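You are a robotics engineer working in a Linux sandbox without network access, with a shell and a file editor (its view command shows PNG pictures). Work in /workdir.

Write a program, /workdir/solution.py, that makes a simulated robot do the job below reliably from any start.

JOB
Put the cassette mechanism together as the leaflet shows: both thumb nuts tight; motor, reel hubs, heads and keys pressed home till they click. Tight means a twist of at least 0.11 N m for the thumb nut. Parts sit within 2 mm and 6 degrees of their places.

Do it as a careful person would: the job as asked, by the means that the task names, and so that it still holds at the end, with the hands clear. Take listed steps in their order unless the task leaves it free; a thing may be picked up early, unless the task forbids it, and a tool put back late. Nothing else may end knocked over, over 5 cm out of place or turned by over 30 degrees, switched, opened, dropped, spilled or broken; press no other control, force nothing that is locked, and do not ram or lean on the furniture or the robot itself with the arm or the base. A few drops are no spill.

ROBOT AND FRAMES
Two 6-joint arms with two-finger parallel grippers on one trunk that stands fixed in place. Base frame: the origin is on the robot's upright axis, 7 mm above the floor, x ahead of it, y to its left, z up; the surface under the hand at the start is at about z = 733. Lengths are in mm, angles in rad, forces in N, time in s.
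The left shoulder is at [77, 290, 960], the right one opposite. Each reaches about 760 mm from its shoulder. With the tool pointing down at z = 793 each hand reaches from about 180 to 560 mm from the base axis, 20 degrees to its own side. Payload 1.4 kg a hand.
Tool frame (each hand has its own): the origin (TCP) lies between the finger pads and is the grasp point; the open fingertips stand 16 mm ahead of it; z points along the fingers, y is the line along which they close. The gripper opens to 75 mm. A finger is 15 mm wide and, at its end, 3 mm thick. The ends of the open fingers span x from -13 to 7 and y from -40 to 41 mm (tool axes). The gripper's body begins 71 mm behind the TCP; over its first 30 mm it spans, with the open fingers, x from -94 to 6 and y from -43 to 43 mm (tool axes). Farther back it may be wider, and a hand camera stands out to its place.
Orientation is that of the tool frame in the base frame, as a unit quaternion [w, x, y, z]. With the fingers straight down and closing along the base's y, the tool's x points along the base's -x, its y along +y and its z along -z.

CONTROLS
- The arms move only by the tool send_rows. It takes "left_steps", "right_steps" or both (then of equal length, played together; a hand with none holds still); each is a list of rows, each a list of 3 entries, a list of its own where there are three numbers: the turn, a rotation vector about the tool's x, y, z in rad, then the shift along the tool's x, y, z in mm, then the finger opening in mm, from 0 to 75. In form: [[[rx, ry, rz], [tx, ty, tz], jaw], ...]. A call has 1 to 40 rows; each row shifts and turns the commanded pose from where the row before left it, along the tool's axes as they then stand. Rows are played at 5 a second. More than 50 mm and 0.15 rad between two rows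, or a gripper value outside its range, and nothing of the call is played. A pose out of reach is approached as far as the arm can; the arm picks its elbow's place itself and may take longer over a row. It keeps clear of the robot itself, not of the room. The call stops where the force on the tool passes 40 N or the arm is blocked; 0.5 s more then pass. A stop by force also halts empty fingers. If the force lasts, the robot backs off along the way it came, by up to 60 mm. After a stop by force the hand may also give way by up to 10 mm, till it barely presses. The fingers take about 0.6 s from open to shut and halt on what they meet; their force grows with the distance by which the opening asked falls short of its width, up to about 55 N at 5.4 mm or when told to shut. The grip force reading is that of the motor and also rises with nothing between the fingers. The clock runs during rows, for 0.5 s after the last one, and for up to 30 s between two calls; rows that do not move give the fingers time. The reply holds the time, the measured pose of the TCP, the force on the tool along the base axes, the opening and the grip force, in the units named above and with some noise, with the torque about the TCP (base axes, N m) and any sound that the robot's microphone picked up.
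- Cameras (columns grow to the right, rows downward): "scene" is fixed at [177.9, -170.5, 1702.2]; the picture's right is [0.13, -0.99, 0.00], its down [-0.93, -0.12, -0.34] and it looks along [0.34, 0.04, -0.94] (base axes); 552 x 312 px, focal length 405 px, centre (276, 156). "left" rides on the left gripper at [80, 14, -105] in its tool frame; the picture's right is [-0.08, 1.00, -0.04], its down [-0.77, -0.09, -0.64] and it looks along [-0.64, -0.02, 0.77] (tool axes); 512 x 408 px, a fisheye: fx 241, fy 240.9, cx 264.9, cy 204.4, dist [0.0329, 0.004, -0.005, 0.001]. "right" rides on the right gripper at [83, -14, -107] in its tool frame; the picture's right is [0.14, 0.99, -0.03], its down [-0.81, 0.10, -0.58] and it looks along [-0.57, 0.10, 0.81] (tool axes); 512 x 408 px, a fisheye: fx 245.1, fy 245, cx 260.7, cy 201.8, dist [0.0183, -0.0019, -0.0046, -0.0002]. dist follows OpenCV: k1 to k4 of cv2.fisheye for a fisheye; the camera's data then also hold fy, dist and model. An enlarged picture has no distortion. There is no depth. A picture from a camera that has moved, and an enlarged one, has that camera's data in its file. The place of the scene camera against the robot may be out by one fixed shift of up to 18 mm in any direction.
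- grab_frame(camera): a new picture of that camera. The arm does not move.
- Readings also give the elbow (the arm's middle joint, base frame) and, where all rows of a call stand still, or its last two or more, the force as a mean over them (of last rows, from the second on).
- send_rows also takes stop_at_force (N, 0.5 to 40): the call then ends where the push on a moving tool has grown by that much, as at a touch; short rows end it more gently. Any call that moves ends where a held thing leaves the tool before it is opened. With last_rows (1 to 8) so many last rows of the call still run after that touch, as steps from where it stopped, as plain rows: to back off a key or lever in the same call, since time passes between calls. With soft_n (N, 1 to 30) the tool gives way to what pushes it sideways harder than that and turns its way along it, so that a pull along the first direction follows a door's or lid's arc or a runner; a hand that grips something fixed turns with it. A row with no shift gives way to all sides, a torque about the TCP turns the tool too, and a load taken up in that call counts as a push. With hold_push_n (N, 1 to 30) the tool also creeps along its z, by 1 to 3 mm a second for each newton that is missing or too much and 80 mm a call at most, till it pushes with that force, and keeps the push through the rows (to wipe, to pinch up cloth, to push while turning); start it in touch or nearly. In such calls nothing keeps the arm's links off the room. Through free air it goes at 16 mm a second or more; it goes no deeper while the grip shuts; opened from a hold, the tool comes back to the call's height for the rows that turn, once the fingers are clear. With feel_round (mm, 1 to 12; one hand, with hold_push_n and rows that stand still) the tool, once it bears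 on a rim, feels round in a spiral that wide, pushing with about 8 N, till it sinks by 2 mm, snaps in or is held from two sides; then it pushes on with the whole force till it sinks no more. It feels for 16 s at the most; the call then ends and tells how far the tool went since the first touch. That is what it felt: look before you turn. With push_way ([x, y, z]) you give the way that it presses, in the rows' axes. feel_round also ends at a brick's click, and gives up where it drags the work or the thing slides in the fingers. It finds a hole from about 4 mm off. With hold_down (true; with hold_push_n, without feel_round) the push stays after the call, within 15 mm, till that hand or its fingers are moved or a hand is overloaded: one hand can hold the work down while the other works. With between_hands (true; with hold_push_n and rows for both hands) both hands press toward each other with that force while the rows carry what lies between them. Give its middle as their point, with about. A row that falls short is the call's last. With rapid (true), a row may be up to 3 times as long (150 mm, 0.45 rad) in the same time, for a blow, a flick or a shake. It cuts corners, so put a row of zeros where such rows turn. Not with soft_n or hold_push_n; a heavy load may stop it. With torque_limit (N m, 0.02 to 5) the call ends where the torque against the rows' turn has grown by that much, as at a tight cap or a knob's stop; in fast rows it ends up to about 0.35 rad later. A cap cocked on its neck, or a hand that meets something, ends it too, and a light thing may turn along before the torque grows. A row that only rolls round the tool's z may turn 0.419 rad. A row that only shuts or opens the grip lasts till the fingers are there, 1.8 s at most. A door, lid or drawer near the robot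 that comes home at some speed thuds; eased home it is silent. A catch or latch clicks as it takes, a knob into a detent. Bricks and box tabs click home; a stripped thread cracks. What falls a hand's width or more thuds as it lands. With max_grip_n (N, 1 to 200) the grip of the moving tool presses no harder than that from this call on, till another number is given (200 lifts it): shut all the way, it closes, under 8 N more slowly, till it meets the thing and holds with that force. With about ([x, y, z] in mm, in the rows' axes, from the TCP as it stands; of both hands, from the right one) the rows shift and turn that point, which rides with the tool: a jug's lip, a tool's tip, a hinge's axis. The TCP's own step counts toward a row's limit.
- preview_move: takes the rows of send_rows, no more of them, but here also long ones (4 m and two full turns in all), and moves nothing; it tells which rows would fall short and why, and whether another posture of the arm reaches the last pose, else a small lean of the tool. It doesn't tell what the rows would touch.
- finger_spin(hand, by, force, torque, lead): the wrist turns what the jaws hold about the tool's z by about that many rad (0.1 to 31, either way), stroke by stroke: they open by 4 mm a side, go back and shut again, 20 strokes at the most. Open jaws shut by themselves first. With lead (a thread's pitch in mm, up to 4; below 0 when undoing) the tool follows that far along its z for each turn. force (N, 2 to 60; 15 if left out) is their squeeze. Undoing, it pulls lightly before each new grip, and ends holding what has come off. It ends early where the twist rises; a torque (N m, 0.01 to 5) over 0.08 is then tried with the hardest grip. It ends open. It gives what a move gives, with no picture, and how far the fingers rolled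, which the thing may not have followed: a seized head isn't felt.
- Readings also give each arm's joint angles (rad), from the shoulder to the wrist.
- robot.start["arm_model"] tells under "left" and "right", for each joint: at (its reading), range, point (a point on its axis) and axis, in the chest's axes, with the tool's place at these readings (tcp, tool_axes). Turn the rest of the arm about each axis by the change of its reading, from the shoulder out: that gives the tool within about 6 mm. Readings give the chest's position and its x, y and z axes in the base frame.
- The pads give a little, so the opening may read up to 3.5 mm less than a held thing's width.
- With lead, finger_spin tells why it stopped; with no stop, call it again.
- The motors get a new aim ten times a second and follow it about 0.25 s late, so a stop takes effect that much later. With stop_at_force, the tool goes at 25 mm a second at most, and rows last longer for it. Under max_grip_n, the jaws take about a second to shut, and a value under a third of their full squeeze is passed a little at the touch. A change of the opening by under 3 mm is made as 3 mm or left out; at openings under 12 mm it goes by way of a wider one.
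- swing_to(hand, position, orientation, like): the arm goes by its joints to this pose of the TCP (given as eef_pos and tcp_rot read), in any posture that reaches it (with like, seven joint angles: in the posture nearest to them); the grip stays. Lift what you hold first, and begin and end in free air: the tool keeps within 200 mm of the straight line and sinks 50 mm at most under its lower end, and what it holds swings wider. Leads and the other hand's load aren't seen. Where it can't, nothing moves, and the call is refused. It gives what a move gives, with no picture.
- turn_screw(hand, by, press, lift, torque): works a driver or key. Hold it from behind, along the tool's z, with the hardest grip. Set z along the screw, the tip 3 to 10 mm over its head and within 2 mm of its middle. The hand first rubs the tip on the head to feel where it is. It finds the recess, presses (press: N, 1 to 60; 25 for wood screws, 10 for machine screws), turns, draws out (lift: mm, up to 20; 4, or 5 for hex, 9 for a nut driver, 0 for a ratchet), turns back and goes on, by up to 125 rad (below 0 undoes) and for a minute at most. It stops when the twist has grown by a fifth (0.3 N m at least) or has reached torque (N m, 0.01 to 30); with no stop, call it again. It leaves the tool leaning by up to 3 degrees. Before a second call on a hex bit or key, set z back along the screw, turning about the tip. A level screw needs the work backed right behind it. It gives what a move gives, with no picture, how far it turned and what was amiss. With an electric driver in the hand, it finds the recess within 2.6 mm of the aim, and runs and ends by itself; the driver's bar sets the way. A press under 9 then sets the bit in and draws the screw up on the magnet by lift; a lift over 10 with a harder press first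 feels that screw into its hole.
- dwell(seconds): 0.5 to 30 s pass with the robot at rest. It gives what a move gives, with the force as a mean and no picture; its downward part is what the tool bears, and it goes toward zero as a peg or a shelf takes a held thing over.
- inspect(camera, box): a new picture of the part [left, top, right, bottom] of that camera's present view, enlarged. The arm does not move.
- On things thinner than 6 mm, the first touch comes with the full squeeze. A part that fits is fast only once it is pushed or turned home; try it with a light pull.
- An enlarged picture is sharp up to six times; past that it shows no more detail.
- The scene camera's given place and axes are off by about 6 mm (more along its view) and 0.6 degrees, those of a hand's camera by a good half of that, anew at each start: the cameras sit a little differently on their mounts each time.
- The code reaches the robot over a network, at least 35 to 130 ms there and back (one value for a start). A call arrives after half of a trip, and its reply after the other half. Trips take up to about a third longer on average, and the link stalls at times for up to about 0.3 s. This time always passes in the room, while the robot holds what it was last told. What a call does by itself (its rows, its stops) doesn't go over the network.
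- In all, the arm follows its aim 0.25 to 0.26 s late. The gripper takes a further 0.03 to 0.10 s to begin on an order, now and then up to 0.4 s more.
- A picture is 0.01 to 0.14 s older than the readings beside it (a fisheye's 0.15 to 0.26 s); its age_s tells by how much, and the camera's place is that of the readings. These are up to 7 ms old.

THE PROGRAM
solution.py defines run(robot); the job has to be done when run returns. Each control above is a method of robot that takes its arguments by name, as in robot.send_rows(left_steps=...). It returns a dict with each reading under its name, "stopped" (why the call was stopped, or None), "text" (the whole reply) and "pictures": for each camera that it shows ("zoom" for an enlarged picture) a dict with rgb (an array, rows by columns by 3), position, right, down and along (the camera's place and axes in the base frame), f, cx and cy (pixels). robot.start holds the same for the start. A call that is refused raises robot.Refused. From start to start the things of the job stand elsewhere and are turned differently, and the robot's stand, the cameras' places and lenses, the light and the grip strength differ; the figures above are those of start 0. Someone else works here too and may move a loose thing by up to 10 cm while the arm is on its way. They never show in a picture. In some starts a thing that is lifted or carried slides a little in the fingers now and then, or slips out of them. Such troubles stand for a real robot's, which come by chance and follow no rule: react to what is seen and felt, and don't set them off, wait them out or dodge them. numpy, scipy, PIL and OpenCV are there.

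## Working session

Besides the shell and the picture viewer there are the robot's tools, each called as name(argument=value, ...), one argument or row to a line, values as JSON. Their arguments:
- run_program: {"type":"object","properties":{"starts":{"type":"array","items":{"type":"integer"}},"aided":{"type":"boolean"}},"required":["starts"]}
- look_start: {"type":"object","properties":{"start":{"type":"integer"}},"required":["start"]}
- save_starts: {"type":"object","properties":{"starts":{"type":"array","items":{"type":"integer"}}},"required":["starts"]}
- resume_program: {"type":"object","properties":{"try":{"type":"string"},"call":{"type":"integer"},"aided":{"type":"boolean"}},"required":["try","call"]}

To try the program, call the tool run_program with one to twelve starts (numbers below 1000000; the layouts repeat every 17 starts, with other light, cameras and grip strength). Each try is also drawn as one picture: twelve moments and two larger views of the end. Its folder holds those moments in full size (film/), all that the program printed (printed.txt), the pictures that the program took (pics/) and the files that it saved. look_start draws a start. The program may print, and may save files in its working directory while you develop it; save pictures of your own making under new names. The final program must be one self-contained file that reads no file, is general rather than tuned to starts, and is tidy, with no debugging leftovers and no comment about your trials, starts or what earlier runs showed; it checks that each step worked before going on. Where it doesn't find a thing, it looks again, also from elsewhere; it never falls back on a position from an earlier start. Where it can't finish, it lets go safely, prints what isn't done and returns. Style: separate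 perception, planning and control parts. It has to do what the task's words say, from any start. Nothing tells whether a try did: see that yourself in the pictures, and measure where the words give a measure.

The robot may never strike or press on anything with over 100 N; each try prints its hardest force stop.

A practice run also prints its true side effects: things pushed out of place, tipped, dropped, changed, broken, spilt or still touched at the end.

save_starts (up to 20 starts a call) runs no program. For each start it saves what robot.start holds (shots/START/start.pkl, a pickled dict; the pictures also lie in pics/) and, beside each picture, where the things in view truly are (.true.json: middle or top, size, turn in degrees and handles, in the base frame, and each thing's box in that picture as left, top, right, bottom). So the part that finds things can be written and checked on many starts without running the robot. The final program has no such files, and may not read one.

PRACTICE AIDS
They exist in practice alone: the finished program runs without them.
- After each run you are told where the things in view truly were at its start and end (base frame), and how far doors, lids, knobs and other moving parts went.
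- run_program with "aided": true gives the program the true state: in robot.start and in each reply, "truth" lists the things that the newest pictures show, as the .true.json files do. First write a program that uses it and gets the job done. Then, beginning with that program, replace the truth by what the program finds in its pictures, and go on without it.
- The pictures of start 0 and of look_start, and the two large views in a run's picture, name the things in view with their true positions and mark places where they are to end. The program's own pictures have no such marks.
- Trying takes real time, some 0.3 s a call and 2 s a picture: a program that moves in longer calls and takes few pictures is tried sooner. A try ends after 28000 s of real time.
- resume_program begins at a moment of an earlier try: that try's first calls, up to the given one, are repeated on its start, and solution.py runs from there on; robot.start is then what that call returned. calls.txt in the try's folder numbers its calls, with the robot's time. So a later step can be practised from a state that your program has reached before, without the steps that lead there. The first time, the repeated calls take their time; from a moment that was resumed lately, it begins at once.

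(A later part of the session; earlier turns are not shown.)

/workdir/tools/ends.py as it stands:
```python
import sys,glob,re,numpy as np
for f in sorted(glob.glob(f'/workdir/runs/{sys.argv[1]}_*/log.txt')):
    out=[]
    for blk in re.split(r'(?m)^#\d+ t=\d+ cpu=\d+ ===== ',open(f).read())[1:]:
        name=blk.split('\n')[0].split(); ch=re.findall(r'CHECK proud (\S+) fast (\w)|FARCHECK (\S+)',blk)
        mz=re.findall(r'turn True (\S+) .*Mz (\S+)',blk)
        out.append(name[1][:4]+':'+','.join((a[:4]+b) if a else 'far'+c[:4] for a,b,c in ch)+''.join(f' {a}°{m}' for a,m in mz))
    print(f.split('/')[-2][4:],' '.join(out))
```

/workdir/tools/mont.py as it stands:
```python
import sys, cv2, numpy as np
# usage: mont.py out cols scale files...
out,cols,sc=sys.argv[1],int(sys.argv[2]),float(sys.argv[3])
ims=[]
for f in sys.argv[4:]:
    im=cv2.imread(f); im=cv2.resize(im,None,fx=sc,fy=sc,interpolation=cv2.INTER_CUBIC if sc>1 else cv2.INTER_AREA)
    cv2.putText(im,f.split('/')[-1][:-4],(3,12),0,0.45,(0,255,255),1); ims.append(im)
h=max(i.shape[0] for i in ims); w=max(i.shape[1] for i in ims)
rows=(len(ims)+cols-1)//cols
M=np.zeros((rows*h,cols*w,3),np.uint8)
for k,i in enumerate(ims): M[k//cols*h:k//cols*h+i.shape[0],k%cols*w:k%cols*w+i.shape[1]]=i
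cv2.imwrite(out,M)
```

run_program(
  starts=[84,69,76,80,72,73,78,79],
  aided=true,
)

```text
start 84: the program ran to its end; ended at 1856 s after 923 calls; force stops 0; side effects: none; picture: runs/037_start84/film.png
truly, at the start (base frame, mm): flywheel middle [442.0, -128.0, 746.0], turned -107.0 degrees; idler gear middle [564.0, 146.0, 746.0], turned 164.0 degrees; cam gear middle [394.0, 74.0, 746.0], turned 105.0 degrees; reel gear middle [324.0, 31.0, 746.0], turned -131.0 degrees; reel gear middle [422.0, 365.0, 746.0], turned 60.0 degrees; deck plate middle [310.0, 129.0, 754.0], turned 128.0 degrees; drive motor middle [438.0, -20.0, 754.0], turned -104.0 degrees; thumb nut middle [649.0, -303.0, 745.0], turned -98.0 degrees; reel hub middle [678.0, -5.0, 747.0], turned -179.0 degrees; thumb nut middle [644.0, -372.0, 736.0], turned -19.0 degrees; reel hub middle [557.0, -261.0, 747.0], turned 135.0 degrees; play head middle [333.0, 181.0, 745.0], turned 98.0 degrees; erase head middle [638.0, -145.0, 744.0], turned 170.0 degrees; record key cap middle [726.0, -203.0, 746.0], turned 178.0 degrees; play key cap middle [747.0, -79.0, 746.0], turned 26.0 degrees; wind key cap middle [496.0, -157.0, 746.0], turned 108.0 degrees
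truly, at the end (base frame, mm): flywheel middle [578.0, -28.0, 755.0], turned -144.0 degrees; idler gear middle [574.0, 9.0, 754.0], turned 156.0 degrees; cam gear middle [507.0, 68.0, 754.0], turned 150.0 degrees; reel gear middle [566.0, 36.0, 754.0], turned -130.0 degrees; reel gear middle [540.0, 69.0, 754.0], turned 91.0 degrees; deck plate middle [547.0, 51.0, 766.0], turned -52.0 degrees; pinch roller middle [698.0, 40.0, 736.0], turned 25.0 degrees; drive motor middle [624.0, -6.0, 762.0], turned -96.0 degrees; thumb nut middle [525.0, 100.0, 769.0], turned 99.0 degrees; reel hub middle [540.0, 69.0, 771.0], turned 172.0 degrees; thumb nut middle [596.0, 24.0, 769.0], turned -126.0 degrees; reel hub middle [566.0, 36.0, 771.0], turned 150.0 degrees; play head middle [513.0, 21.0, 758.0], turned -52.0 degrees; erase head middle [494.0, 44.0, 758.0], turned -52.0 degrees; record key cap middle [726.0, -203.0, 746.0], turned 178.0 degrees; play key cap middle [748.0, -79.0, 746.0], turned 26.0 degrees
pinch roller: the pinch roller can't be reached; trying again
pinch roller: the pinch roller can't be reached; trying again
pinch roller: the pinch roller can't be reached; trying again
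pinch roller: the pinch roller can't be reached; trying again
pinch roller: the pinch roller can't be reached; trying again
if s.carries>11: raise RuntimeError('too many carries')
RuntimeError: too many carries
#923 t=1856 cpu=253 END

start 69: the program ran to its end; ended at 2008 s after 1127 calls; force stops 0; side effects: none; picture: runs/037_start69/film.png
truly, at the start (base frame, mm): flywheel middle [563.0, 264.0, 751.0], turned 54.0 degrees; idler gear middle [305.0, -59.0, 760.0], turned 56.0 degrees; cam gear middle [432.0, 110.0, 760.0], turned -47.0 degrees; reel gear middle [464.0, 198.0, 760.0], turned -90.0 degrees; reel gear middle [341.0, 250.0, 760.0], turned -73.0 degrees; deck plate middle [334.0, 138.0, 767.0], turned 91.0 degrees; pinch roller middle [420.0, -383.0, 759.0], turned 83.0 degrees; drive motor middle [240.0, -17.0, 759.0], turned 71.0 degrees; thumb nut middle [255.0, -310.0, 759.0], turned 0.0 degrees; reel hub middle [364.0, 29.0, 760.0], turned 28.0 degrees; thumb nut middle [292.0, -289.0, 759.0], turned 166.0 degrees; reel hub middle [544.0, -174.0, 752.0], turned -22.0 degrees; play head middle [321.0, 3.0, 759.0], turned -162.0 degrees; erase head middle [357.0, -269.0, 758.0], turned -109.0 degrees; record key cap middle [256.0, -427.0, 758.0], turned -63.0 degrees; play key cap middle [505.0, -468.0, 751.0], turned 113.0 degrees
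truly, at the end (base frame, mm): flywheel middle [412.0, -149.0, 767.0], turned -12.0 degrees; idler gear middle [433.0, -120.0, 767.0], turned 34.0 degrees; cam gear middle [423.0, -34.0, 767.0], turned -12.0 degrees; reel gear middle [447.0, -55.0, 767.0], turned -102.0 degrees; reel gear middle [444.0, -95.0, 767.0], turned 73.0 degrees; deck plate middle [441.0, -72.0, 779.0], turned -94.0 degrees; pinch roller middle [395.0, -100.0, 774.0], turned 98.0 degrees; drive motor middle [459.0, -163.0, 775.0], turned 37.0 degrees; thumb nut middle [456.0, -23.0, 782.0], turned 36.0 degrees; reel hub middle [447.0, -55.0, 783.0], turned -2.0 degrees; thumb nut middle [457.0, -123.0, 782.0], turned 40.0 degrees; reel hub middle [444.0, -95.0, 783.0], turned -15.0 degrees; play head middle [396.0, -72.0, 771.0], turned -94.0 degrees; erase head middle [398.0, -44.0, 771.0], turned -94.0 degrees; record key cap middle [367.0, -27.0, 770.0], turned 86.0 degrees; play key cap middle [366.0, -53.0, 770.0], turned -94.0 degrees
flywheel: the left arm was stopped: stopped in row 5 (left hand): the held thing left the tool; the commanded pose is now the measured one; trying aga
wind key: the wind key didn't find its seat; trying again
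#1127 t=2008 cpu=194 END

start 76: the program ran to its end; ended at 1635 s after 859 calls; force stops 0; side effects: none; picture: runs/037_start76/film.png
truly, at the start (base frame, mm): flywheel middle [611.0, -2.0, 755.0], turned -129.0 degrees; idler gear middle [416.0, -450.0, 755.0], turned 130.0 degrees; cam gear middle [600.0, 210.0, 755.0], turned -63.0 degrees; reel gear middle [477.0, 38.0, 755.0], turned -78.0 degrees; reel gear middle [607.0, 139.0, 755.0], turned 150.0 degrees; deck plate middle [424.0, 136.0, 763.0], turned -101.0 degrees; pinch roller middle [338.0, -154.0, 754.0], turned -111.0 degrees; drive motor middle [358.0, 189.0, 758.0], turned 48.0 degrees; thumb nut middle [523.0, 57.0, 754.0], turned 96.0 degrees; reel hub middle [393.0, -105.0, 756.0], turned -71.0 degrees; thumb nut middle [418.0, 12.0, 754.0], turned 107.0 degrees; reel hub middle [480.0, -486.0, 747.0], turned 101.0 degrees; play head middle [563.0, -316.0, 754.0], turned 157.0 degrees; erase head middle [401.0, -273.0, 753.0], turned -160.0 degrees; record key cap middle [502.0, -390.0, 755.0], turned -177.0 degrees; wind key cap middle [494.0, -324.0, 755.0], turned -88.0 degrees
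truly, at the end (base frame, mm): flywheel middle [476.0, -173.0, 763.0], turned -151.0 degrees; idler gear middle [502.0, -147.0, 763.0], turned 138.0 degrees; cam gear middle [504.0, -55.0, 763.0], turned -76.0 degrees; reel gear middle [517.0, -122.0, 763.0], turned -126.0 degrees; reel gear middle [526.0, -81.0, 763.0], turned 142.0 degrees; deck plate middle [518.0, -97.0, 775.0], turned -102.0 degrees; pinch roller middle [465.0, -121.0, 769.0], turned 146.0 degrees; drive motor middle [523.0, -195.0, 771.0], turned -56.0 degrees; thumb nut middle [527.0, -153.0, 778.0], turned -78.0 degrees; reel hub middle [526.0, -81.0, 780.0], turned -55.0 degrees; thumb nut middle [541.0, -49.0, 778.0], turned 4.0 degrees; reel hub middle [518.0, -122.0, 780.0], turned -43.0 degrees; play head middle [471.0, -91.0, 768.0], turned -104.0 degrees; erase head middle [477.0, -62.0, 768.0], turned -104.0 degrees; record key cap middle [447.0, -40.0, 766.0], turned -101.0 degrees; wind key cap middle [442.0, -67.0, 766.0], turned -101.0 degrees
flywheel: the flywheel isn't where it was; trying again
#859 t=1635 cpu=176 END

start 80: the program ran to its end; ended at 1706 s after 900 calls; force stops 0; side effects: none; picture: runs/037_start80/film.png
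truly, at the start (base frame, mm): flywheel middle [263.0, -13.0, 758.0], turned 39.0 degrees; idler gear middle [280.0, -84.0, 758.0], turned -42.0 degrees; cam gear middle [524.0, 163.0, 758.0], turned -130.0 degrees; reel gear middle [522.0, 102.0, 758.0], turned -143.0 degrees; reel gear middle [438.0, 227.0, 749.0], turned -44.0 degrees; deck plate middle [324.0, 87.0, 765.0], turned 85.0 degrees; pinch roller middle [533.0, -239.0, 748.0], turned -125.0 degrees; drive motor middle [261.0, -208.0, 765.0], turned 81.0 degrees; thumb nut middle [489.0, -3.0, 757.0], turned 175.0 degrees; reel hub middle [460.0, -320.0, 758.0], turned -19.0 degrees; thumb nut middle [473.0, -508.0, 749.0], turned 65.0 degrees; play head middle [253.0, -493.0, 749.0], turned -167.0 degrees; erase head middle [290.0, -489.0, 748.0], turned -168.0 degrees; record key cap middle [308.0, -161.0, 758.0], turned 66.0 degrees; wind key cap middle [499.0, -322.0, 758.0], turned 161.0 degrees; play key cap middle [285.0, -277.0, 758.0], turned 156.0 degrees
truly, at the end (base frame, mm): flywheel middle [405.0, -194.0, 765.0], turned -116.0 degrees; idler gear middle [426.0, -166.0, 765.0], turned -150.0 degrees; cam gear middle [418.0, -82.0, 765.0], turned -177.0 degrees; reel gear middle [441.0, -103.0, 765.0], turned -16.0 degrees; reel gear middle [437.0, -142.0, 765.0], turned 74.0 degrees; deck plate middle [435.0, -120.0, 777.0], turned -94.0 degrees; pinch roller middle [389.0, -147.0, 771.0], turned -134.0 degrees; drive motor middle [450.0, -209.0, 772.0], turned -34.0 degrees; thumb nut middle [450.0, -170.0, 779.0], turned -28.0 degrees; reel hub middle [437.0, -142.0, 781.0], turned 7.0 degrees; thumb nut middle [451.0, -72.0, 779.0], turned 122.0 degrees; reel hub middle [441.0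, -103.0, 781.0], turned -7.0 degrees; play head middle [391.0, -119.0, 769.0], turned -95.0 degrees; erase head middle [394.0, -91.0, 769.0], turned -96.0 degrees; record key cap middle [364.0, -74.0, 768.0], turned 85.0 degrees; wind key cap middle [361.0, -99.0, 768.0], turned -95.0 degrees
#900 t=1706 cpu=205 END

start 72: the program ran to its end; ended at 1744 s after 863 calls; force stops 0; side effects: none; picture: runs/037_start72/film.png
truly, at the start (base frame, mm): flywheel middle [455.0, 347.0, 746.0], turned -111.0 degrees; idler gear middle [528.0, 337.0, 737.0], turned 86.0 degrees; cam gear middle [496.0, 148.0, 746.0], turned -112.0 degrees; reel gear middle [537.0, 28.0, 746.0], turned 172.0 degrees; reel gear middle [344.0, 332.0, 746.0], turned 49.0 degrees; deck plate middle [303.0, 221.0, 754.0], turned 86.0 degrees; pinch roller middle [340.0, -228.0, 745.0], turned -15.0 degrees; drive motor middle [237.0, 112.0, 749.0], turned -72.0 degrees; thumb nut middle [390.0, 126.0, 745.0], turned 115.0 degrees; reel hub middle [531.0, -220.0, 747.0], turned 93.0 degrees; thumb nut middle [337.0, -98.0, 745.0], turned -107.0 degrees; reel hub middle [467.0, -259.0, 747.0], turned 68.0 degrees; play head middle [601.0, -189.0, 736.0], turned -134.0 degrees; erase head middle [322.0, 43.0, 744.0], turned -167.0 degrees; record key cap middle [490.0, -177.0, 746.0], turned 133.0 degrees; wind key cap middle [334.0, -160.0, 746.0], turned 166.0 degrees
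truly, at the end (base frame, mm): flywheel middle [445.0, -64.0, 754.0], turned -133.0 degrees; idler gear middle [462.0, -31.0, 754.0], turned 88.0 degrees; cam gear middle [434.0, 56.0, 754.0], turned -108.0 degrees; reel gear middle [467.0, -3.0, 754.0], turned -50.0 degrees; reel gear middle [462.0, 39.0, 754.0], turned 75.0 degrees; deck plate middle [460.0, 21.0, 766.0], turned -82.0 degrees; pinch roller middle [418.0, -18.0, 761.0], turned 7.0 degrees; drive motor middle [497.0, -69.0, 762.0], turned -156.0 degrees; thumb nut middle [465.0, 74.0, 769.0], turned 10.0 degrees; reel hub middle [462.0, 39.0, 771.0], turned 112.0 degrees; thumb nut middle [487.0, -29.0, 769.0], turned -171.0 degrees; reel hub middle [468.0, -3.0, 771.0], turned 68.0 degrees; play head middle [414.0, 11.0, 759.0], turned -85.0 degrees; erase head middle [410.0, 41.0, 759.0], turned -83.0 degrees; record key cap middle [375.0, 52.0, 757.0], turned -83.0 degrees; wind key cap middle [378.0, 25.0, 757.0], turned -82.0 degrees
#863 t=1744 cpu=186 END

start 73: the program ran to its end; ended at 1668 s after 869 calls; force stops 0; side effects: none; picture: runs/037_start73/film.png
truly, at the start (base frame, mm): flywheel middle [377.0, -111.0, 752.0], turned -129.0 degrees; idler gear middle [498.0, 63.0, 752.0], turned 157.0 degrees; cam gear middle [527.0, 219.0, 750.0], turned -83.0 degrees; reel gear middle [334.0, 377.0, 752.0], turned 120.0 degrees; reel gear middle [426.0, 275.0, 752.0], turned 176.0 degrees; deck plate middle [284.0, 264.0, 761.0], turned 92.0 degrees; pinch roller middle [506.0, -282.0, 751.0], turned -79.0 degrees; drive motor middle [506.0, 410.0, 751.0], turned -64.0 degrees; thumb nut middle [271.0, 353.0, 752.0], turned -143.0 degrees; reel hub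 middle [301.0, -72.0, 753.0], turned 167.0 degrees; thumb nut middle [488.0, -86.0, 752.0], turned 68.0 degrees; reel hub middle [366.0, 173.0, 753.0], turned 64.0 degrees; play head middle [368.0, -285.0, 752.0], turned 121.0 degrees; erase head middle [551.0, -242.0, 742.0], turned 178.0 degrees; record key cap middle [260.0, 36.0, 753.0], turned 143.0 degrees; wind key cap middle [339.0, -221.0, 753.0], turned 171.0 degrees
truly, at the end (base frame, mm): flywheel middle [407.0, -22.0, 761.0], turned -111.0 degrees; idler gear middle [426.0, 10.0, 760.0], turned 156.0 degrees; cam gear middle [406.0, 98.0, 760.0], turned -160.0 degrees; reel gear middle [433.0, 78.0, 760.0], turned -17.0 degrees; reel gear middle [434.0, 36.0, 760.0], turned 138.0 degrees; deck plate middle [429.0, 61.0, 773.0], turned -88.0 degrees; pinch roller middle [384.0, 26.0, 767.0], turned -63.0 degrees; drive motor middle [457.0, -32.0, 768.0], turned -107.0 degrees; thumb nut middle [439.0, 113.0, 775.0], turned -55.0 degrees; reel hub middle [433.0, 78.0, 777.0], turned -178.0 degrees; thumb nut middle [451.0, 9.0, 775.0], turned 159.0 degrees; reel hub middle [434.0, 37.0, 777.0], turned 79.0 degrees; play head middle [383.0, 55.0, 766.0], turned -89.0 degrees; erase head middle [381.0, 85.0, 765.0], turned -88.0 degrees; record key cap middle [347.0, 99.0, 764.0], turned 92.0 degrees; wind key cap middle [348.0, 72.0, 764.0], turned -88.0 degrees
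#869 t=1668 cpu=181 END

start 78: the program ran to its end; ended at 1781 s after 914 calls; force stops 0; side effects: none; picture: runs/037_start78/film.png
truly, at the start (base frame, mm): flywheel middle [509.0, 312.0, 754.0], turned -11.0 degrees; idler gear middle [380.0, 60.0, 754.0], turned 155.0 degrees; cam gear middle [535.0, 99.0, 754.0], turned -83.0 degrees; reel gear middle [421.0, 324.0, 754.0], turned -108.0 degrees; reel gear middle [530.0, 183.0, 754.0], turned -146.0 degrees; deck plate middle [404.0, 227.0, 762.0], turned -99.0 degrees; pinch roller middle [411.0, -379.0, 745.0], turned 114.0 degrees; drive motor middle [620.0, 280.0, 762.0], turned -96.0 degrees; thumb nut middle [418.0, -223.0, 754.0], turned 116.0 degrees; reel hub middle [545.0, -261.0, 755.0], turned 80.0 degrees; thumb nut middle [307.0, -214.0, 754.0], turned -6.0 degrees; reel hub middle [569.0, -207.0, 755.0], turned 92.0 degrees; play head middle [500.0, -399.0, 745.0], turned -35.0 degrees; erase head middle [502.0, -213.0, 753.0], turned -147.0 degrees; record key cap middle [304.0, -1.0, 753.0], turned -152.0 degrees; wind key cap middle [535.0, -170.0, 755.0], turned 47.0 degrees
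truly, at the end (base frame, mm): flywheel middle [468.0, -72.0, 763.0], turned 95.0 degrees; idler gear middle [493.0, -45.0, 762.0], turned 146.0 degrees; cam gear middle [491.0, 44.0, 762.0], turned -87.0 degrees; reel gear middle [507.0, -21.0, 762.0], turned 23.0 degrees; reel gear middle [513.0, 20.0, 762.0], turned 177.0 degrees; deck plate middle [505.0, 3.0, 774.0], turned -99.0 degrees; pinch roller middle [455.0, -21.0, 769.0], turned 115.0 degrees; drive motor middle [515.0, -92.0, 770.0], turned -137.0 degrees; thumb nut middle [526.0, 51.0, 777.0], turned 70.0 degrees; reel hub middle [506.0, -21.0, 779.0], turned 94.0 degrees; thumb nut middle [517.0, -51.0, 777.0], turned 137.0 degrees; reel hub middle [513.0, 20.0, 779.0], turned 105.0 degrees; play head middle [460.0, 7.0, 768.0], turned -100.0 degrees; erase head middle [465.0, 36.0, 767.0], turned -97.0 degrees; record key cap middle [435.0, 57.0, 765.0], turned -99.0 degrees; wind key cap middle [431.0, 30.0, 765.0], turned -99.0 degrees
thumb nut: the thumb nut isn't where it was; trying again
#914 t=1781 cpu=213 END

start 79: the program ran to its end; ended at 1902 s after 1002 calls; force stops 0; side effects: none; picture: runs/037_start79/film.png
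truly, at the start (base frame, mm): flywheel middle [471.0, 287.0, 747.0], turned 137.0 degrees; idler gear middle [504.0, 389.0, 739.0], turned -155.0 degrees; cam gear middle [205.0, 10.0, 739.0], turned 32.0 degrees; reel gear middle [463.0, 152.0, 747.0], turned -58.0 degrees; reel gear middle [323.0, 396.0, 739.0], turned -178.0 degrees; deck plate middle [282.0, 244.0, 755.0], turned 76.0 degrees; pinch roller middle [516.0, -308.0, 738.0], turned -68.0 degrees; drive motor middle [268.0, 337.0, 755.0], turned -2.0 degrees; thumb nut middle [351.0, -82.0, 747.0], turned -73.0 degrees; reel hub middle [265.0, -340.0, 740.0], turned 120.0 degrees; thumb nut middle [215.0, -174.0, 738.0], turned -105.0 degrees; reel hub middle [519.0, -77.0, 740.0], turned 107.0 degrees; play head middle [514.0, -264.0, 747.0], turned -75.0 degrees; erase head middle [240.0, -102.0, 746.0], turned -84.0 degrees; record key cap middle [487.0, 84.0, 748.0], turned 34.0 degrees; wind key cap middle [253.0, -260.0, 748.0], turned -143.0 degrees
truly, at the end (base frame, mm): flywheel middle [387.0, -25.0, 756.0], turned -69.0 degrees; idler gear middle [405.0, 6.0, 755.0], turned 172.0 degrees; cam gear middle [385.0, 89.0, 755.0], turned -157.0 degrees; reel gear middle [411.0, 71.0, 755.0], turned -120.0 degrees; reel gear middle [413.0, 31.0, 755.0], turned 40.0 degrees; deck plate middle [407.0, 54.0, 767.0], turned -87.0 degrees; pinch roller middle [365.0, 20.0, 761.0], turned -22.0 degrees; drive motor middle [435.0, -34.0, 762.0], turned 179.0 degrees; thumb nut middle [416.0, 104.0, 769.0], turned -104.0 degrees; reel hub middle [411.0, 71.0, 771.0], turned 101.0 degrees; thumb nut middle [429.0, 5.0, 769.0], turned 162.0 degrees; reel hub middle [413.0, 31.0, 771.0], turned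 123.0 degrees; play head middle [363.0, 48.0, 759.0], turned -87.0 degrees; erase head middle [362.0, 76.0, 759.0], turned -91.0 degrees; record key cap middle [329.0, 90.0, 758.0], turned -88.0 degrees; wind key cap middle [331.0, 64.0, 758.0], turned -87.0 degrees
#1002 t=1902 cpu=191 END
```

```bash
cd /workdir; python3 tools/ends.py 037; grep -h "heard:" runs/037*/log.txt | sed 's/.*heard//' | sort | uniq -c; awk '/===== 13/,0' runs/037_start84/log.txt | cut -c1-200 | head -14; ls runs/037_start84/st | tail -14; ls runs/037_start84/ov | tail -5; python3 tools/mont.py /tmp/m.png 2 1 $(ls runs/037_start84/ov/* | tail -1) runs/037_start84/film/$(ls runs/037_start84/film | tail -1)
```

```text
start69 reel:-0.3F reel:NoneF,far0.06 idle:0.88F cam:-0.3F moto:1.41T flyw:-0.1F deck:-0.5F thum:3.62F,-0.6T 103°-0.06 14°-0.11 thum:3.87F,0.9T 79°-0.04 3°-0.02 reel:0.25T reel:-0.4T eras:-0.6T play:1.72F,0.32T pinc:-0.4F stop:-0.1T wind:0.06T play:-0.1T reco:-0.2T
start72 reel:0.51F reel:0.95F idle:-0.3F cam:0.54F moto:3.09T flyw:0.02F deck:-0.5F thum:4.97F,0.8T 155°0.0 21°-0.09 thum:5.23F,-0.7T 4°-0.06 -1°0.03 reel:0.3T reel:0.36T eras:0.95T play:0.74T pinc:0.6F stop:-0.4T play:1.03T wind:1.63T reco:0.14T
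start73 reel:0.26F reel:0.75F idle:0.45F cam:0.42F moto:1.21T flyw:6.28F,2.26F,1.62F deck:-0.0F thum:4.15F,1.66T 92°-0.01 5°-0.07 thum:4.0F,0.05T 137°0.01 1°-0.02 reel:-0.3T reel:0.14T eras:-1.0T play:0.78T pinc:0.04F stop:-0.7T play:0.77T wind:-0.1T reco:-1.0T
start76 reel:0.1F reel:0.36F idle:0.69F cam:0.08F moto:0.78T flyw:4.62F,0.45F deck:-1.4F thum:8.73F,-0.6T 112°-0.04 3°-0.03 thum:3.42F,-0.3T 71°-0.02 2°-0.04 reel:-0.2T reel:1.0T eras:NoneT play:1.03T pinc:0.15F stop:-0.2T play:0.4T wind:-0.7T reco:-0.0T
start78 reel:0.52F reel:1.27F idle:0.49F cam:0.28F moto:7.26T flyw:6.83F,3.96F,3.12F,2.43F deck:-0.7F thum:3.18F,-0.7T 135°-0.05 4°-0.1 thum:3.67F,-0.4T 145°0.01 0°0.01 reel:-1.0T reel:0.76T eras:1.44F,0.44T play:2.16T pinc:0.13F stop:-0.9T play:-0.2T wind:-0.7T reco:2.4T
start79 reel:0.27F reel:0.74F idle:0.25F cam:-0.4F moto:0.16T flyw:1.51F deck:-0.1F thum:4.52F,-1.0T 83°-0.03 3°0.0 thum:4.07F,-0.7T 75°-0.08 14°-0.03 reel:0.04T reel:0.27T eras:0.02T play:0.25T pinc:-0.3F stop:-0.0T play:1.39F,0.45T wind:-0.8T reco:-1.9T
start80 reel:1.57F reel:1.41F idle:0.88F cam:-0.0F moto:0.65T flyw:3.74F,0.66F deck:-0.5F thum:4.08F,0.59T 59°-0.07 16°-0.06 thum:4.21F,-0.8T 67°0.07 16°0.02 reel:-0.2T reel:-0.1T eras:0.3T play:0.08T pinc:-0.0F stop:0.2T play:-0.0T wind:-0.0T reco:-0.3T
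start84 reel:0.51F reel:1.6F,0.39F idle:0.2F cam:0.24F moto:1.29T flyw:5.41F,1.62F deck:-0.3F thum:4.87F,0.01T 66°-0.06 2°-0.05 thum:4.57F,-0.6T 45°-0.03 3°0.0 reel:-0.7T reel:-1.0T eras:0.4T play:0.61T pinc:
      1 : pop']
     69 : snap']
#867 t=1717 cpu=211 ===== 13 pinch roller
#867 t=1717 cpu=211 PLAN pinch roller [694.    43.29 728.9 ] None
#867 t=1717 cpu=214 FETCH ('left', np.float32(13.4), np.float64(5.0), array([-34.,   1., -47.]))
#870 t=1726 cpu=214    lying 0.86 [-6.7  5.1  1. ] [-0. -0.  0.]
#870 t=1726 cpu=214 PLAN pinch roller [701.19  44.38 728.9 ] ('left', np.float64(13.7), np.float64(18.2), 'cost', np.float64(9.8), 'tilt', 45, None)
#870 t=1726 cpu=217 FETCH ('left', np.float32(13.8), np.float64(0.8), array([-33.,  -0., -47.]))
#873 t=1734 cpu=217    lying 0.89 [-0.2 -2.1 -3.2] [ 0.  0. -0.]
#874 t=1737 cpu=217    desc [ 3.  -1.8  6.3] Fz 1.9
#875 t=1740 cpu=217    desc [ 2.7 -1.5  5.6] Fz 4.7
#876 t=1744 cpu=217    desc [ 2.7 -1.   5.4] Fz 1.3
pinch roller: the fingers didn't get round the pinch roller; trying again
#879 t=1749 cpu=218   spot [698.  44. 737.] pinch roller 0.87 up [0. 0. 1.] (array([-0.1 ,  0.68, -1.73]), 0)
#879 t=1749 cpu=218 PLAN pinch roller [692.9   43.69 728.87] None
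#879 t=1749 cpu=221 FETCH ('left', np.float32(8.3), np.float64(8.3), array([ 70., -33.,  -6.]))
0814_seat11.pkl
0833_plan.pkl
0867_plan.pkl
0867_seat12.pkl
0870_plan.pkl
0879_plan.pkl
0882_plan.pkl
0891_plan.pkl
0907_plan.pkl
0913_plan.pkl
0915_plan.pkl
0917_plan.pkl
0919_plan.pkl
0921_plan.pkl
0915_spot.jpg
0917_spot.jpg
0919_spot.jpg
0921_spot.jpg
0923_spot.jpg
```

View /workdir/runs/037_start84/film.png

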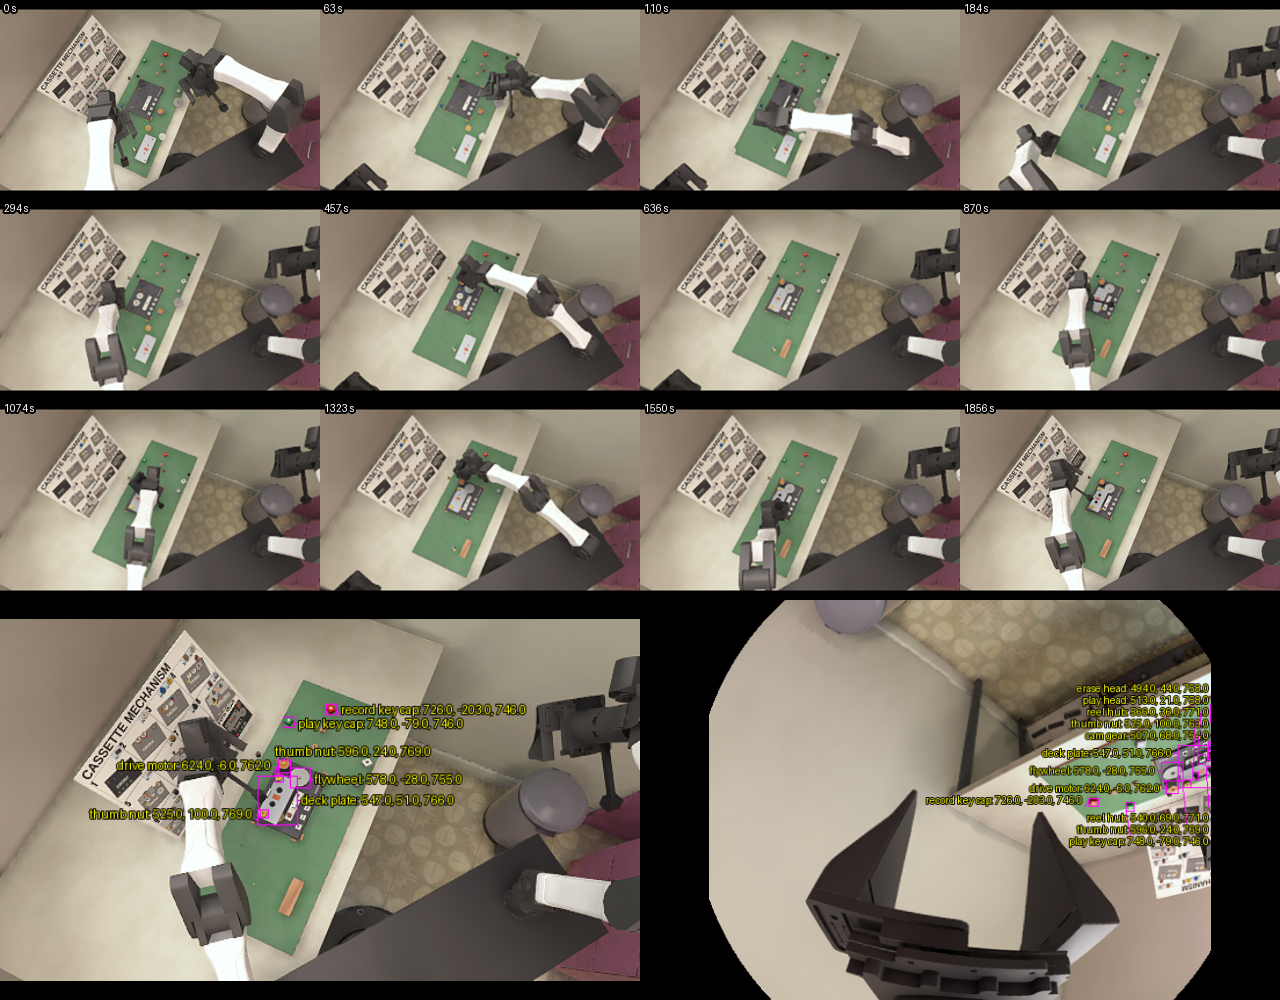

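```bash
cd /workdir && awk '/===== 13/,0' runs/037_start84/log.txt | cut -c1-200 | sed -n 14,62p; grep -B12 -A8 "heard: pop" runs/037*/log.txt | cut -c1-170
```

```text
#879 t=1749 cpu=221 FETCH ('left', np.float32(8.3), np.float64(8.3), array([ 70., -33.,  -6.]))
#882 t=1759 cpu=221    lying 0.84 [-2.3 -5.9  0.2] [ 0. -0.  0.]
#882 t=1759 cpu=222 PLAN pinch roller [698.37  44.21 728.87] ('left', np.float64(13.7), np.float64(18.2), 'cost', np.float64(9.5), 'tilt', 45, None)
#882 t=1759 cpu=225 FETCH ('left', np.float32(13.8), np.float64(1.4), array([-58.,   3., -52.]))
#885 t=1770 cpu=225    lying 0.93 [-5.7  2.8 -2.2] [ 0. -0. -0.]
#886 t=1773 cpu=225    desc [ 6.2 -1.8  9.1] Fz 2.2
#887 t=1776 cpu=225    desc [ 7.4 -2.3 10.4] Fz -0.8
#888 t=1779 cpu=225    desc [ 6.  -2.1  9.7] Fz 0.3
pinch roller: the fingers didn't get round the pinch roller; trying again
#891 t=1785 cpu=225   spot [701.  44. 740.] pinch roller 0.88 up [0. 0. 1.] (array([-0.88,  0.58, -1.75]), 0)
#891 t=1785 cpu=226 PLAN pinch roller [692.13  43.6  728.85] None
#891 t=1785 cpu=228 FETCH ('left', np.float32(6.5), np.float64(8.4), array([ 59., -36.,  -4.]))
#894 t=1793 cpu=228    lying 0.83 [-2.6 -3.8  1.1] [ 0. -0.  0.]
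#895 t=1796 cpu=228    desc [-0.5  0.4  1.8] Fz 1.4
#896 t=1800 cpu=228    desc [1.9 0.3 3.3] Fz 2.4
#897 t=1803 cpu=228    desc [1.6 0.4 2. ] Fz 1.9
#898 t=1803 cpu=228    lying 0.75 [-1.4 -3.5 -0.4] [ 0. -0.  0.]
#899 t=1804 cpu=228    fingers 0 -> 0.0 [ 3.3 -1.5  3.8]
#899 t=1804 cpu=228    nearness 0 grip 44.2
pinch roller: the pinch roller isn't in the fingers as it should be; trying again
#902 t=1808 cpu=228    fingers 11.0 -> 10.9 [ 4.  -1.2  7.4]
#907 t=1816 cpu=229   spot [691.  42. 734.] pinch roller 0.86 up [0. 0. 1.] (array([-1.7 , -0.77, -1.76]), 0)
#907 t=1816 cpu=229 PLAN pinch roller [696.31  39.25 728.84] None
#907 t=1816 cpu=232 FETCH ('left', np.float32(11.3), np.float64(9.0), array([ 31., -26., -35.]))
#910 t=1824 cpu=232    lying 0.45 [-6.2 -2.4  3. ] [-3.  5. -1.]
pinch roller: the pinch roller isn't where it was; trying again
#913 t=1828 cpu=233   spot [696.  39. 734.] pinch roller 0.87 up [-0.  0.  1.] (array([-1.84, -0.42, -1.8 ]), 0)
#913 t=1828 cpu=233 PLAN pinch roller [696.15  39.6  728.8 ] None
#913 t=1828 cpu=236 FETCH None
pinch roller: the pinch roller can't be reached; trying again
#915 t=1833 cpu=236   spot [696.  40. 734.] pinch roller 0.87 up [0. 0. 1.] (array([-1.65, -0.01, -1.77]), 0)
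#915 t=1833 cpu=237 PLAN pinch roller [696.36  40.   728.83] None
#915 t=1833 cpu=239 FETCH None
pinch roller: the pinch roller can't be reached; trying again
#917 t=1839 cpu=240   spot [696.  40. 734.] pinch roller 0.87 up [0. 0. 1.] (array([-1.34,  0.53, -1.78]), 0)
#917 t=1839 cpu=240 PLAN pinch roller [696.66  40.54 728.82] None
#917 t=1839 cpu=244 FETCH None
pinch roller: the pinch roller can't be reached; trying again
#919 t=1845 cpu=245   spot [697.  41. 734.] pinch roller 0.88 up [0. 0. 1.] (array([-1.4 ,  0.69, -1.8 ]), 0)
#919 t=1845 cpu=245 PLAN pinch roller [696.6  40.7 728.8] None
#919 t=1845 cpu=247 FETCH None
pinch roller: the pinch roller can't be reached; trying again
#921 t=1850 cpu=248   spot [697.  41. 734.] pinch roller 0.88 up [0. 0. 1.] (array([-1.26,  0.74, -1.78]), 0)
#921 t=1850 cpu=248 PLAN pinch roller [696.74  40.75 728.82] None
#921 t=1850 cpu=252 FETCH None
pinch roller: the pinch roller can't be reached; trying again
#923 t=1856 cpu=253   spot [697.  41. 734.] pinch roller 0.88 up [0. 0. 1.] (array([-1.  ,  0.53, -1.78]), 0)
#923 t=1856 cpu=253 Traceback (most recent call last):
  File "solution.py", line 2768, in run
runs/037_start79/log.txt-#902 t=1744 cpu=181    lying 0.79 [-0.1 -0.3  0.2] [ 0. -0.  0.]
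runs/037_start79/log.txt-#903 t=1745 cpu=181    fingers 0 -> 17.8 [ 0.3  0.  -0.5]
runs/037_start79/log.txt-#903 t=1745 cpu=181    nearness 0 grip 58.0
runs/037_start79/log.txt-#909 t=1754 cpu=182    seat 0.72 ch [-0.3 -0.8 -0.2] OFF [-0.83  0.26 14.36] [ 0.1  0.5 -0. ]
runs/037_start79/log.txt-#910 t=1757 cpu=182    desc [-0.   0.3  0.9] Fz 0.6
runs/037_start79/log.txt-#911 t=1758 cpu=182    sink [ 0.2  0.1 -6.1] F [-0.9 -0.4  1.7]
runs/037_start79/log.txt-#912 t=1761 cpu=182    wiggle 5 [-1.4 -0.7 -2.5] F [-1.   0.8  2.7]
runs/037_start79/log.txt-#914 t=1761 cpu=183    seat 0.7 ch [ 0.6 -0.9 -0.9] OFF [0.53 0.41 1.64] [0.1 0.8 0.1]
runs/037_start79/log.txt-#916 t=1764 cpu=183    push 14.0 tool [330.25  33.43 768.16] F [ 0.6  1.2 11.8]
runs/037_start79/log.txt-#917 t=1765 cpu=183    push 18.0 tool [329.55  33.51 767.25] F [ 0.4  1.8 15.4]
runs/037_start79/log.txt-#918 t=1766 cpu=183    push 22.0 tool [329.52  33.7  766.55] F [-2.5  3.5 18.8]
runs/037_start79/log.txt-   #919 REPLY None ['heard: snap']
runs/037_start79/log.txt:   #920 REPLY None ['heard: pop']
runs/037_start79/log.txt-#922 t=1771 cpu=183    fingers 24.3 -> 23.8 [-0.7 -0.1 -0. ]
runs/037_start79/log.txt-#924 t=1773 cpu=183    lying 0.77 [ 0.7 -1.2 -0.6] [ 0.  1. -0.]
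runs/037_start79/log.txt-#925 t=1773 cpu=184    seat 0.69 ch [ 0.  -0.7 -0.2] OFF [0.58 0.43 2.39] [-0.4  0.7  0.2]
runs/037_start79/log.txt-#925 t=1773 cpu=184    CHECK proud 1.39 fast False truth []
runs/037_start79/log.txt-#925 t=1773 cpu=184 PLAN play key [331.78  37.31 750.75] ('left', np.float64(18.7), np.float64(28.7), 'cost', np.float64(0.9), 'tilt', 0, None)
runs/037_start79/log.txt-#928 t=1779 cpu=184    lying 0.77 [ 0.4 -0.3 -1.6] [ 0. -0. -0.]
runs/037_start79/log.txt-#929 t=1782 cpu=184    desc [ 0.6  0.4 -0.6] Fz 1.1
runs/037_start79/log.txt-#930 t=1782 cpu=184    lying 0.87 [0.3 0.5 0.1] [-0. -0. -0.]
```

```bash
cd /workdir && for s in 78 73; do awk '/===== 5/,/===== 6/' runs/037_start$s/log.txt | grep -v desc | cut -c1-150; done
```

```text
#227 t=420 cpu=82 ===== 5 flywheel
#227 t=420 cpu=82 PLAN flywheel [507.12 309.37 748.21] ('left', np.float64(10.6), np.float64(20.6), 'cost', np.float64(2.9), 'tilt', -8, None)
#230 t=429 cpu=83    lying 0.86 [-2.4 -2.4 -1.5] [ 0. -1.  0.]
#232 t=432 cpu=83    lying 0.86 [ 0.  -0.1  0. ] [0. 0. 0.]
#233 t=433 cpu=83    fingers 0 -> 9.3 [-0.7 -0.1 -0.6]
#233 t=433 cpu=83    nearness 0 grip 55.7
#239 t=446 cpu=83    seat 0.77 ch [ 0.7 -1.1  0.5] OFF [-4.09  1.81 14.02] [ 0.6 -0.5 -0.1]
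#242 t=453 cpu=83    sink [-0.4  0.2 -0.5] F [-0.9  2.1  1.3]
#243 t=456 cpu=83    wiggle 5 [-2.1 -1.9 -5. ] F [ 2.  -3.4 -0.2]
#245 t=456 cpu=84    seat 0.8 ch [-1.2  3.1 -0.3] OFF [0.23 0.31 6.78] [-0.  -0.1 -0.1]
#248 t=460 cpu=84    fingers 15.8 -> 15.3 [ 0.8 -0.9  2.2]
#250 t=462 cpu=84    lying 0.83 [-1.4  0.2 -0. ] [0. 0. 0.]
#251 t=462 cpu=85    seat 0.77 ch [-0.6  1.7  0.4] OFF [0.29 0.36 6.99] [-0.5 -0.5  0.3]
#251 t=462 cpu=85    CHECK proud 6.83 fast False truth [[468.0, -72.0, 769.0]]
#251 t=462 cpu=85 PLAN flywheel [467.08 -73.75 755.76] ('right', np.float64(10.6), np.float64(20.6), 'cost', np.float64(2.9), 'tilt', 8, None)
#255 t=476 cpu=85    lying 0.92 [-1.4  1.3 -7.7] [ 0.  0. -0.]
#257 t=479 cpu=85    lying 0.92 [-0.9 -0.8 -0. ] [ 0. -1. -0.]
#258 t=481 cpu=85    fingers 0 -> 9.6 [-0.3  0.2 -0.5]
#259 t=484 cpu=85    wiggle 6 [ 0.3 -2.4 -5. ] F [-5.  -2.8  2.7]
#261 t=486 cpu=85    fingers 16.1 -> 16.6 [-0.2 -0.3 -0.5]
#263 t=488 cpu=85    lying 0.89 [-1.2 -0.5  0.3] [ 0. -4.  0.]
#264 t=488 cpu=86    seat 0.79 ch [-0.6 -1.2  0.1] OFF [0.07 0.23 3.55] [-3.5  1.4  0.1]
#264 t=488 cpu=86    CHECK proud 3.96 fast False truth [[468.0, -72.0, 765.0]]
#264 t=488 cpu=86 PLAN flywheel [467.49 -73.79 755.76] ('right', np.float64(10.6), np.float64(20.6), 'cost', np.float64(2.9), 'tilt', 8, None)
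#267 t=494 cpu=86    lying 0.89 [-1.3  1.8 -3.9] [ 0. -4. -0.]
#269 t=497 cpu=86    lying 0.91 [ 0.  -1.2  0.3] [ 0.  0. -0.]
#271 t=500 cpu=87    lying 0.91 [-0.2 -0.4  0.3] [-0. -0.  0.]
#272 t=501 cpu=87    fingers 0 -> 9.6 [ 0.1  0.3 -0. ]
#273 t=504 cpu=87    wiggle 6 [ 0.6 -1.9 -1. ] F [7.4 3.7 4.2]
#275 t=507 cpu=87    fingers 16.1 -> 16.6 [ 0.1 -0.2  0.1]
#277 t=509 cpu=87    lying 0.81 [-1.4 -0.5 -0.1] [ 0. -4.  0.]
#278 t=509 cpu=87    seat 0.78 ch [-0.7 -1.3  0.3] OFF [0.05 0.19 2.69] [-3.3  0.9  0.1]
#278 t=509 cpu=87    CHECK proud 3.12 fast False truth [[468.0, -72.0, 764.0]]
#278 t=509 cpu=87 PLAN flywheel [467.92 -73.84 755.76] ('right', np.float64(10.6), np.float64(20.6), 'cost', np.float64(2.9), 'tilt', 8, None)
#281 t=514 cpu=88    lying 0.83 [-0.9  0.5 -2.8] [ 0. -4.  0.]
#283 t=517 cpu=88    lying 0.81 [ 0.1  0.7 -0.2] [ 0.  0. -0.]
#284 t=519 cpu=88    fingers 0 -> 9.6 [-0.2  0.7 -0.1]
#285 t=522 cpu=88    wiggle 6 [ 0.7 -2.3 -1.7] F [-1.2 -0.5  3.6]
#287 t=524 cpu=88    fingers 16.1 -> 16.6 [ 0.2  0.3 -0. ]
#289 t=526 cpu=88    lying 0.88 [-0.6 -0.3 -0.5] [-1. -3.  0.]
#290 t=526 cpu=88    seat 0.77 ch [-0.3 -0.6  0.3] OFF [0.15 0.17 2.38] [-2.7  0.1 -0.1]
#290 t=526 cpu=88    CHECK proud 2.43 fast False truth [[468.0, -73.0, 763.0]]
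flywheel: fitted
#290 t=526 cpu=88 ===== 6 deck plate
#221 t=372 cpu=64 ===== 5 flywheel
#221 t=372 cpu=64 PLAN flywheel [ 376.6  -111.29  746.25] ('right', np.float64(10.8), np.float64(20.8), 'cost', np.float64(2.8), 'tilt', 7, None)
#225 t=384 cpu=64    lying 0.76 [-3.  -0.6 -0.4] [ 0. -0. -0.]
#227 t=387 cpu=64    lying 0.76 [0.1 0.5 0.2] [-0.  0.  0.]
#228 t=389 cpu=64    fingers 0 -> 9.8 [-0.   0.   0.1]
#228 t=389 cpu=64    nearness 0 grip 59.1
#234 t=396 cpu=65    seat 0.78 ch [1.2 0.5 0.1] OFF [ 2.19  1.1  18.21] [-0.4  0.2 -0.3]
#236 t=400 cpu=65    sink [-0.3 -1.  -2.8] F [0.8 0.7 2.9]
#237 t=403 cpu=65    wiggle 5 [ 0.8 -1.8 -5.3] F [-1.5 -0.1 -0.9]
#239 t=403 cpu=65    seat 0.75 ch [ 0.4 -1.9 -0.6] OFF [0.53 0.49 6.79] [ 0.1  0.1 -0.3]
#242 t=407 cpu=65    fingers 16.3 -> 16.8 [-0.   0.1 -0.1]
#244 t=409 cpu=66    lying 0.89 [ 0.4 -0.6 -0.1] [-1. -0.  0.]
#245 t=409 cpu=66    seat 0.77 ch [-0.2 -0.3 -0.6] OFF [0.32 0.29 6.29] [ 0.7 -0.3 -0. ]
#245 t=409 cpu=66    CHECK proud 6.28 fast False truth [[407.0, -22.0, 766.0]]
#245 t=409 cpu=66 PLAN flywheel [407.94 -22.61 754.09] ('right', np.float64(10.8), np.float64(20.8), 'cost', np.float64(2.8), 'tilt', 8, None)
#248 t=415 cpu=66    lying 0.91 [-0.9  1.1 -5.9] [-1. -0.  0.]
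#250 t=418 cpu=66    lying 0.91 [-0.4 -0.8  0.1] [ 0. -0. -0.]
#251 t=419 cpu=66    fingers 0 -> 9.8 [-0.3  0.5 -0.2]
#252 t=422 cpu=67    wiggle 6 [ 0.9 -2.  -4.6] F [-0.6 -0.2  0.8]
#254 t=424 cpu=67    fingers 16.3 -> 16.8 [-0.4 -0.5  0. ]
#256 t=426 cpu=67    lying 0.92 [-0.5  0.6 -0.8] [-1. -2.  0.]
#257 t=426 cpu=67    seat 0.76 ch [ 0.7  0.8 -0.1] OFF [0.34 0.19 2.39] [ 1.  -1.6 -0.2]
#257 t=426 cpu=67    CHECK proud 2.26 fast False truth [[406.0, -22.0, 761.0]]
#257 t=426 cpu=67 PLAN flywheel [408.07 -22.31 754.09] ('right', np.float64(10.8), np.float64(20.8), 'cost', np.float64(2.8), 'tilt', 8, None)
#260 t=431 cpu=68    lying 0.92 [-0.4  0.1 -1.5] [-1. -2.  0.]
#262 t=434 cpu=68    lying 0.87 [ 0.1  0.3 -0.1] [-0.  0.  0.]
#264 t=438 cpu=68    lying 0.87 [-0.1 -0.2 -0.3] [-0. -0.  0.]
#266 t=441 cpu=68    lying 0.86 [0.  0.  0.4] [ 0.  0. -0.]
#268 t=444 cpu=68    lying 0.86 [-0.1 -0.1 -0.1] [-0.  0.  0.]
#269 t=446 cpu=68    fingers 0 -> 9.8 [ 0.3  0.1 -0.6]
#270 t=448 cpu=68    wiggle 6 [ 0.8 -1.7 -1. ] F [-1.4 -1.2  2.6]
#272 t=451 cpu=68    fingers 16.3 -> 16.8 [0.5 0.  0.2]
#274 t=453 cpu=68    lying 0.89 [-1.  -1.4 -0.6] [-1. -1.  0.]
#275 t=453 cpu=69    seat 0.77 ch [ 1.4 -1.1 -0.1] OFF [0.53 0.28 1.8 ] [ 0.6 -0.4  0.1]
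#275 t=453 cpu=69    CHECK proud 1.62 fast False truth [[406.0, -22.0, 761.0]]
flywheel: fitted
#275 t=453 cpu=69 ===== 6 deck plate
```

```bash
cd /workdir && ls runs/037_start84/ov | grep -E "^08[7-9]|tile" | tr '\n' ' '; python3 tools/mont.py /tmp/m.png 3 0.8 $(ls runs/037_start84/ov/* | grep -E "/0873|/0885|/0879|/0891|/0898|/0866|/0867")
```

```text
0055_tile.jpg 0063_tile.jpg 0073_tile.jpg 0081_tile.jpg 0089_tile.jpg 0870_lying.jpg 0873_lying.jpg 0879_spot.jpg 0882_lying.jpg 0885_lying.jpg 0891_spot.jpg 0894_lying.jpg 0898_lying.jpg 
```

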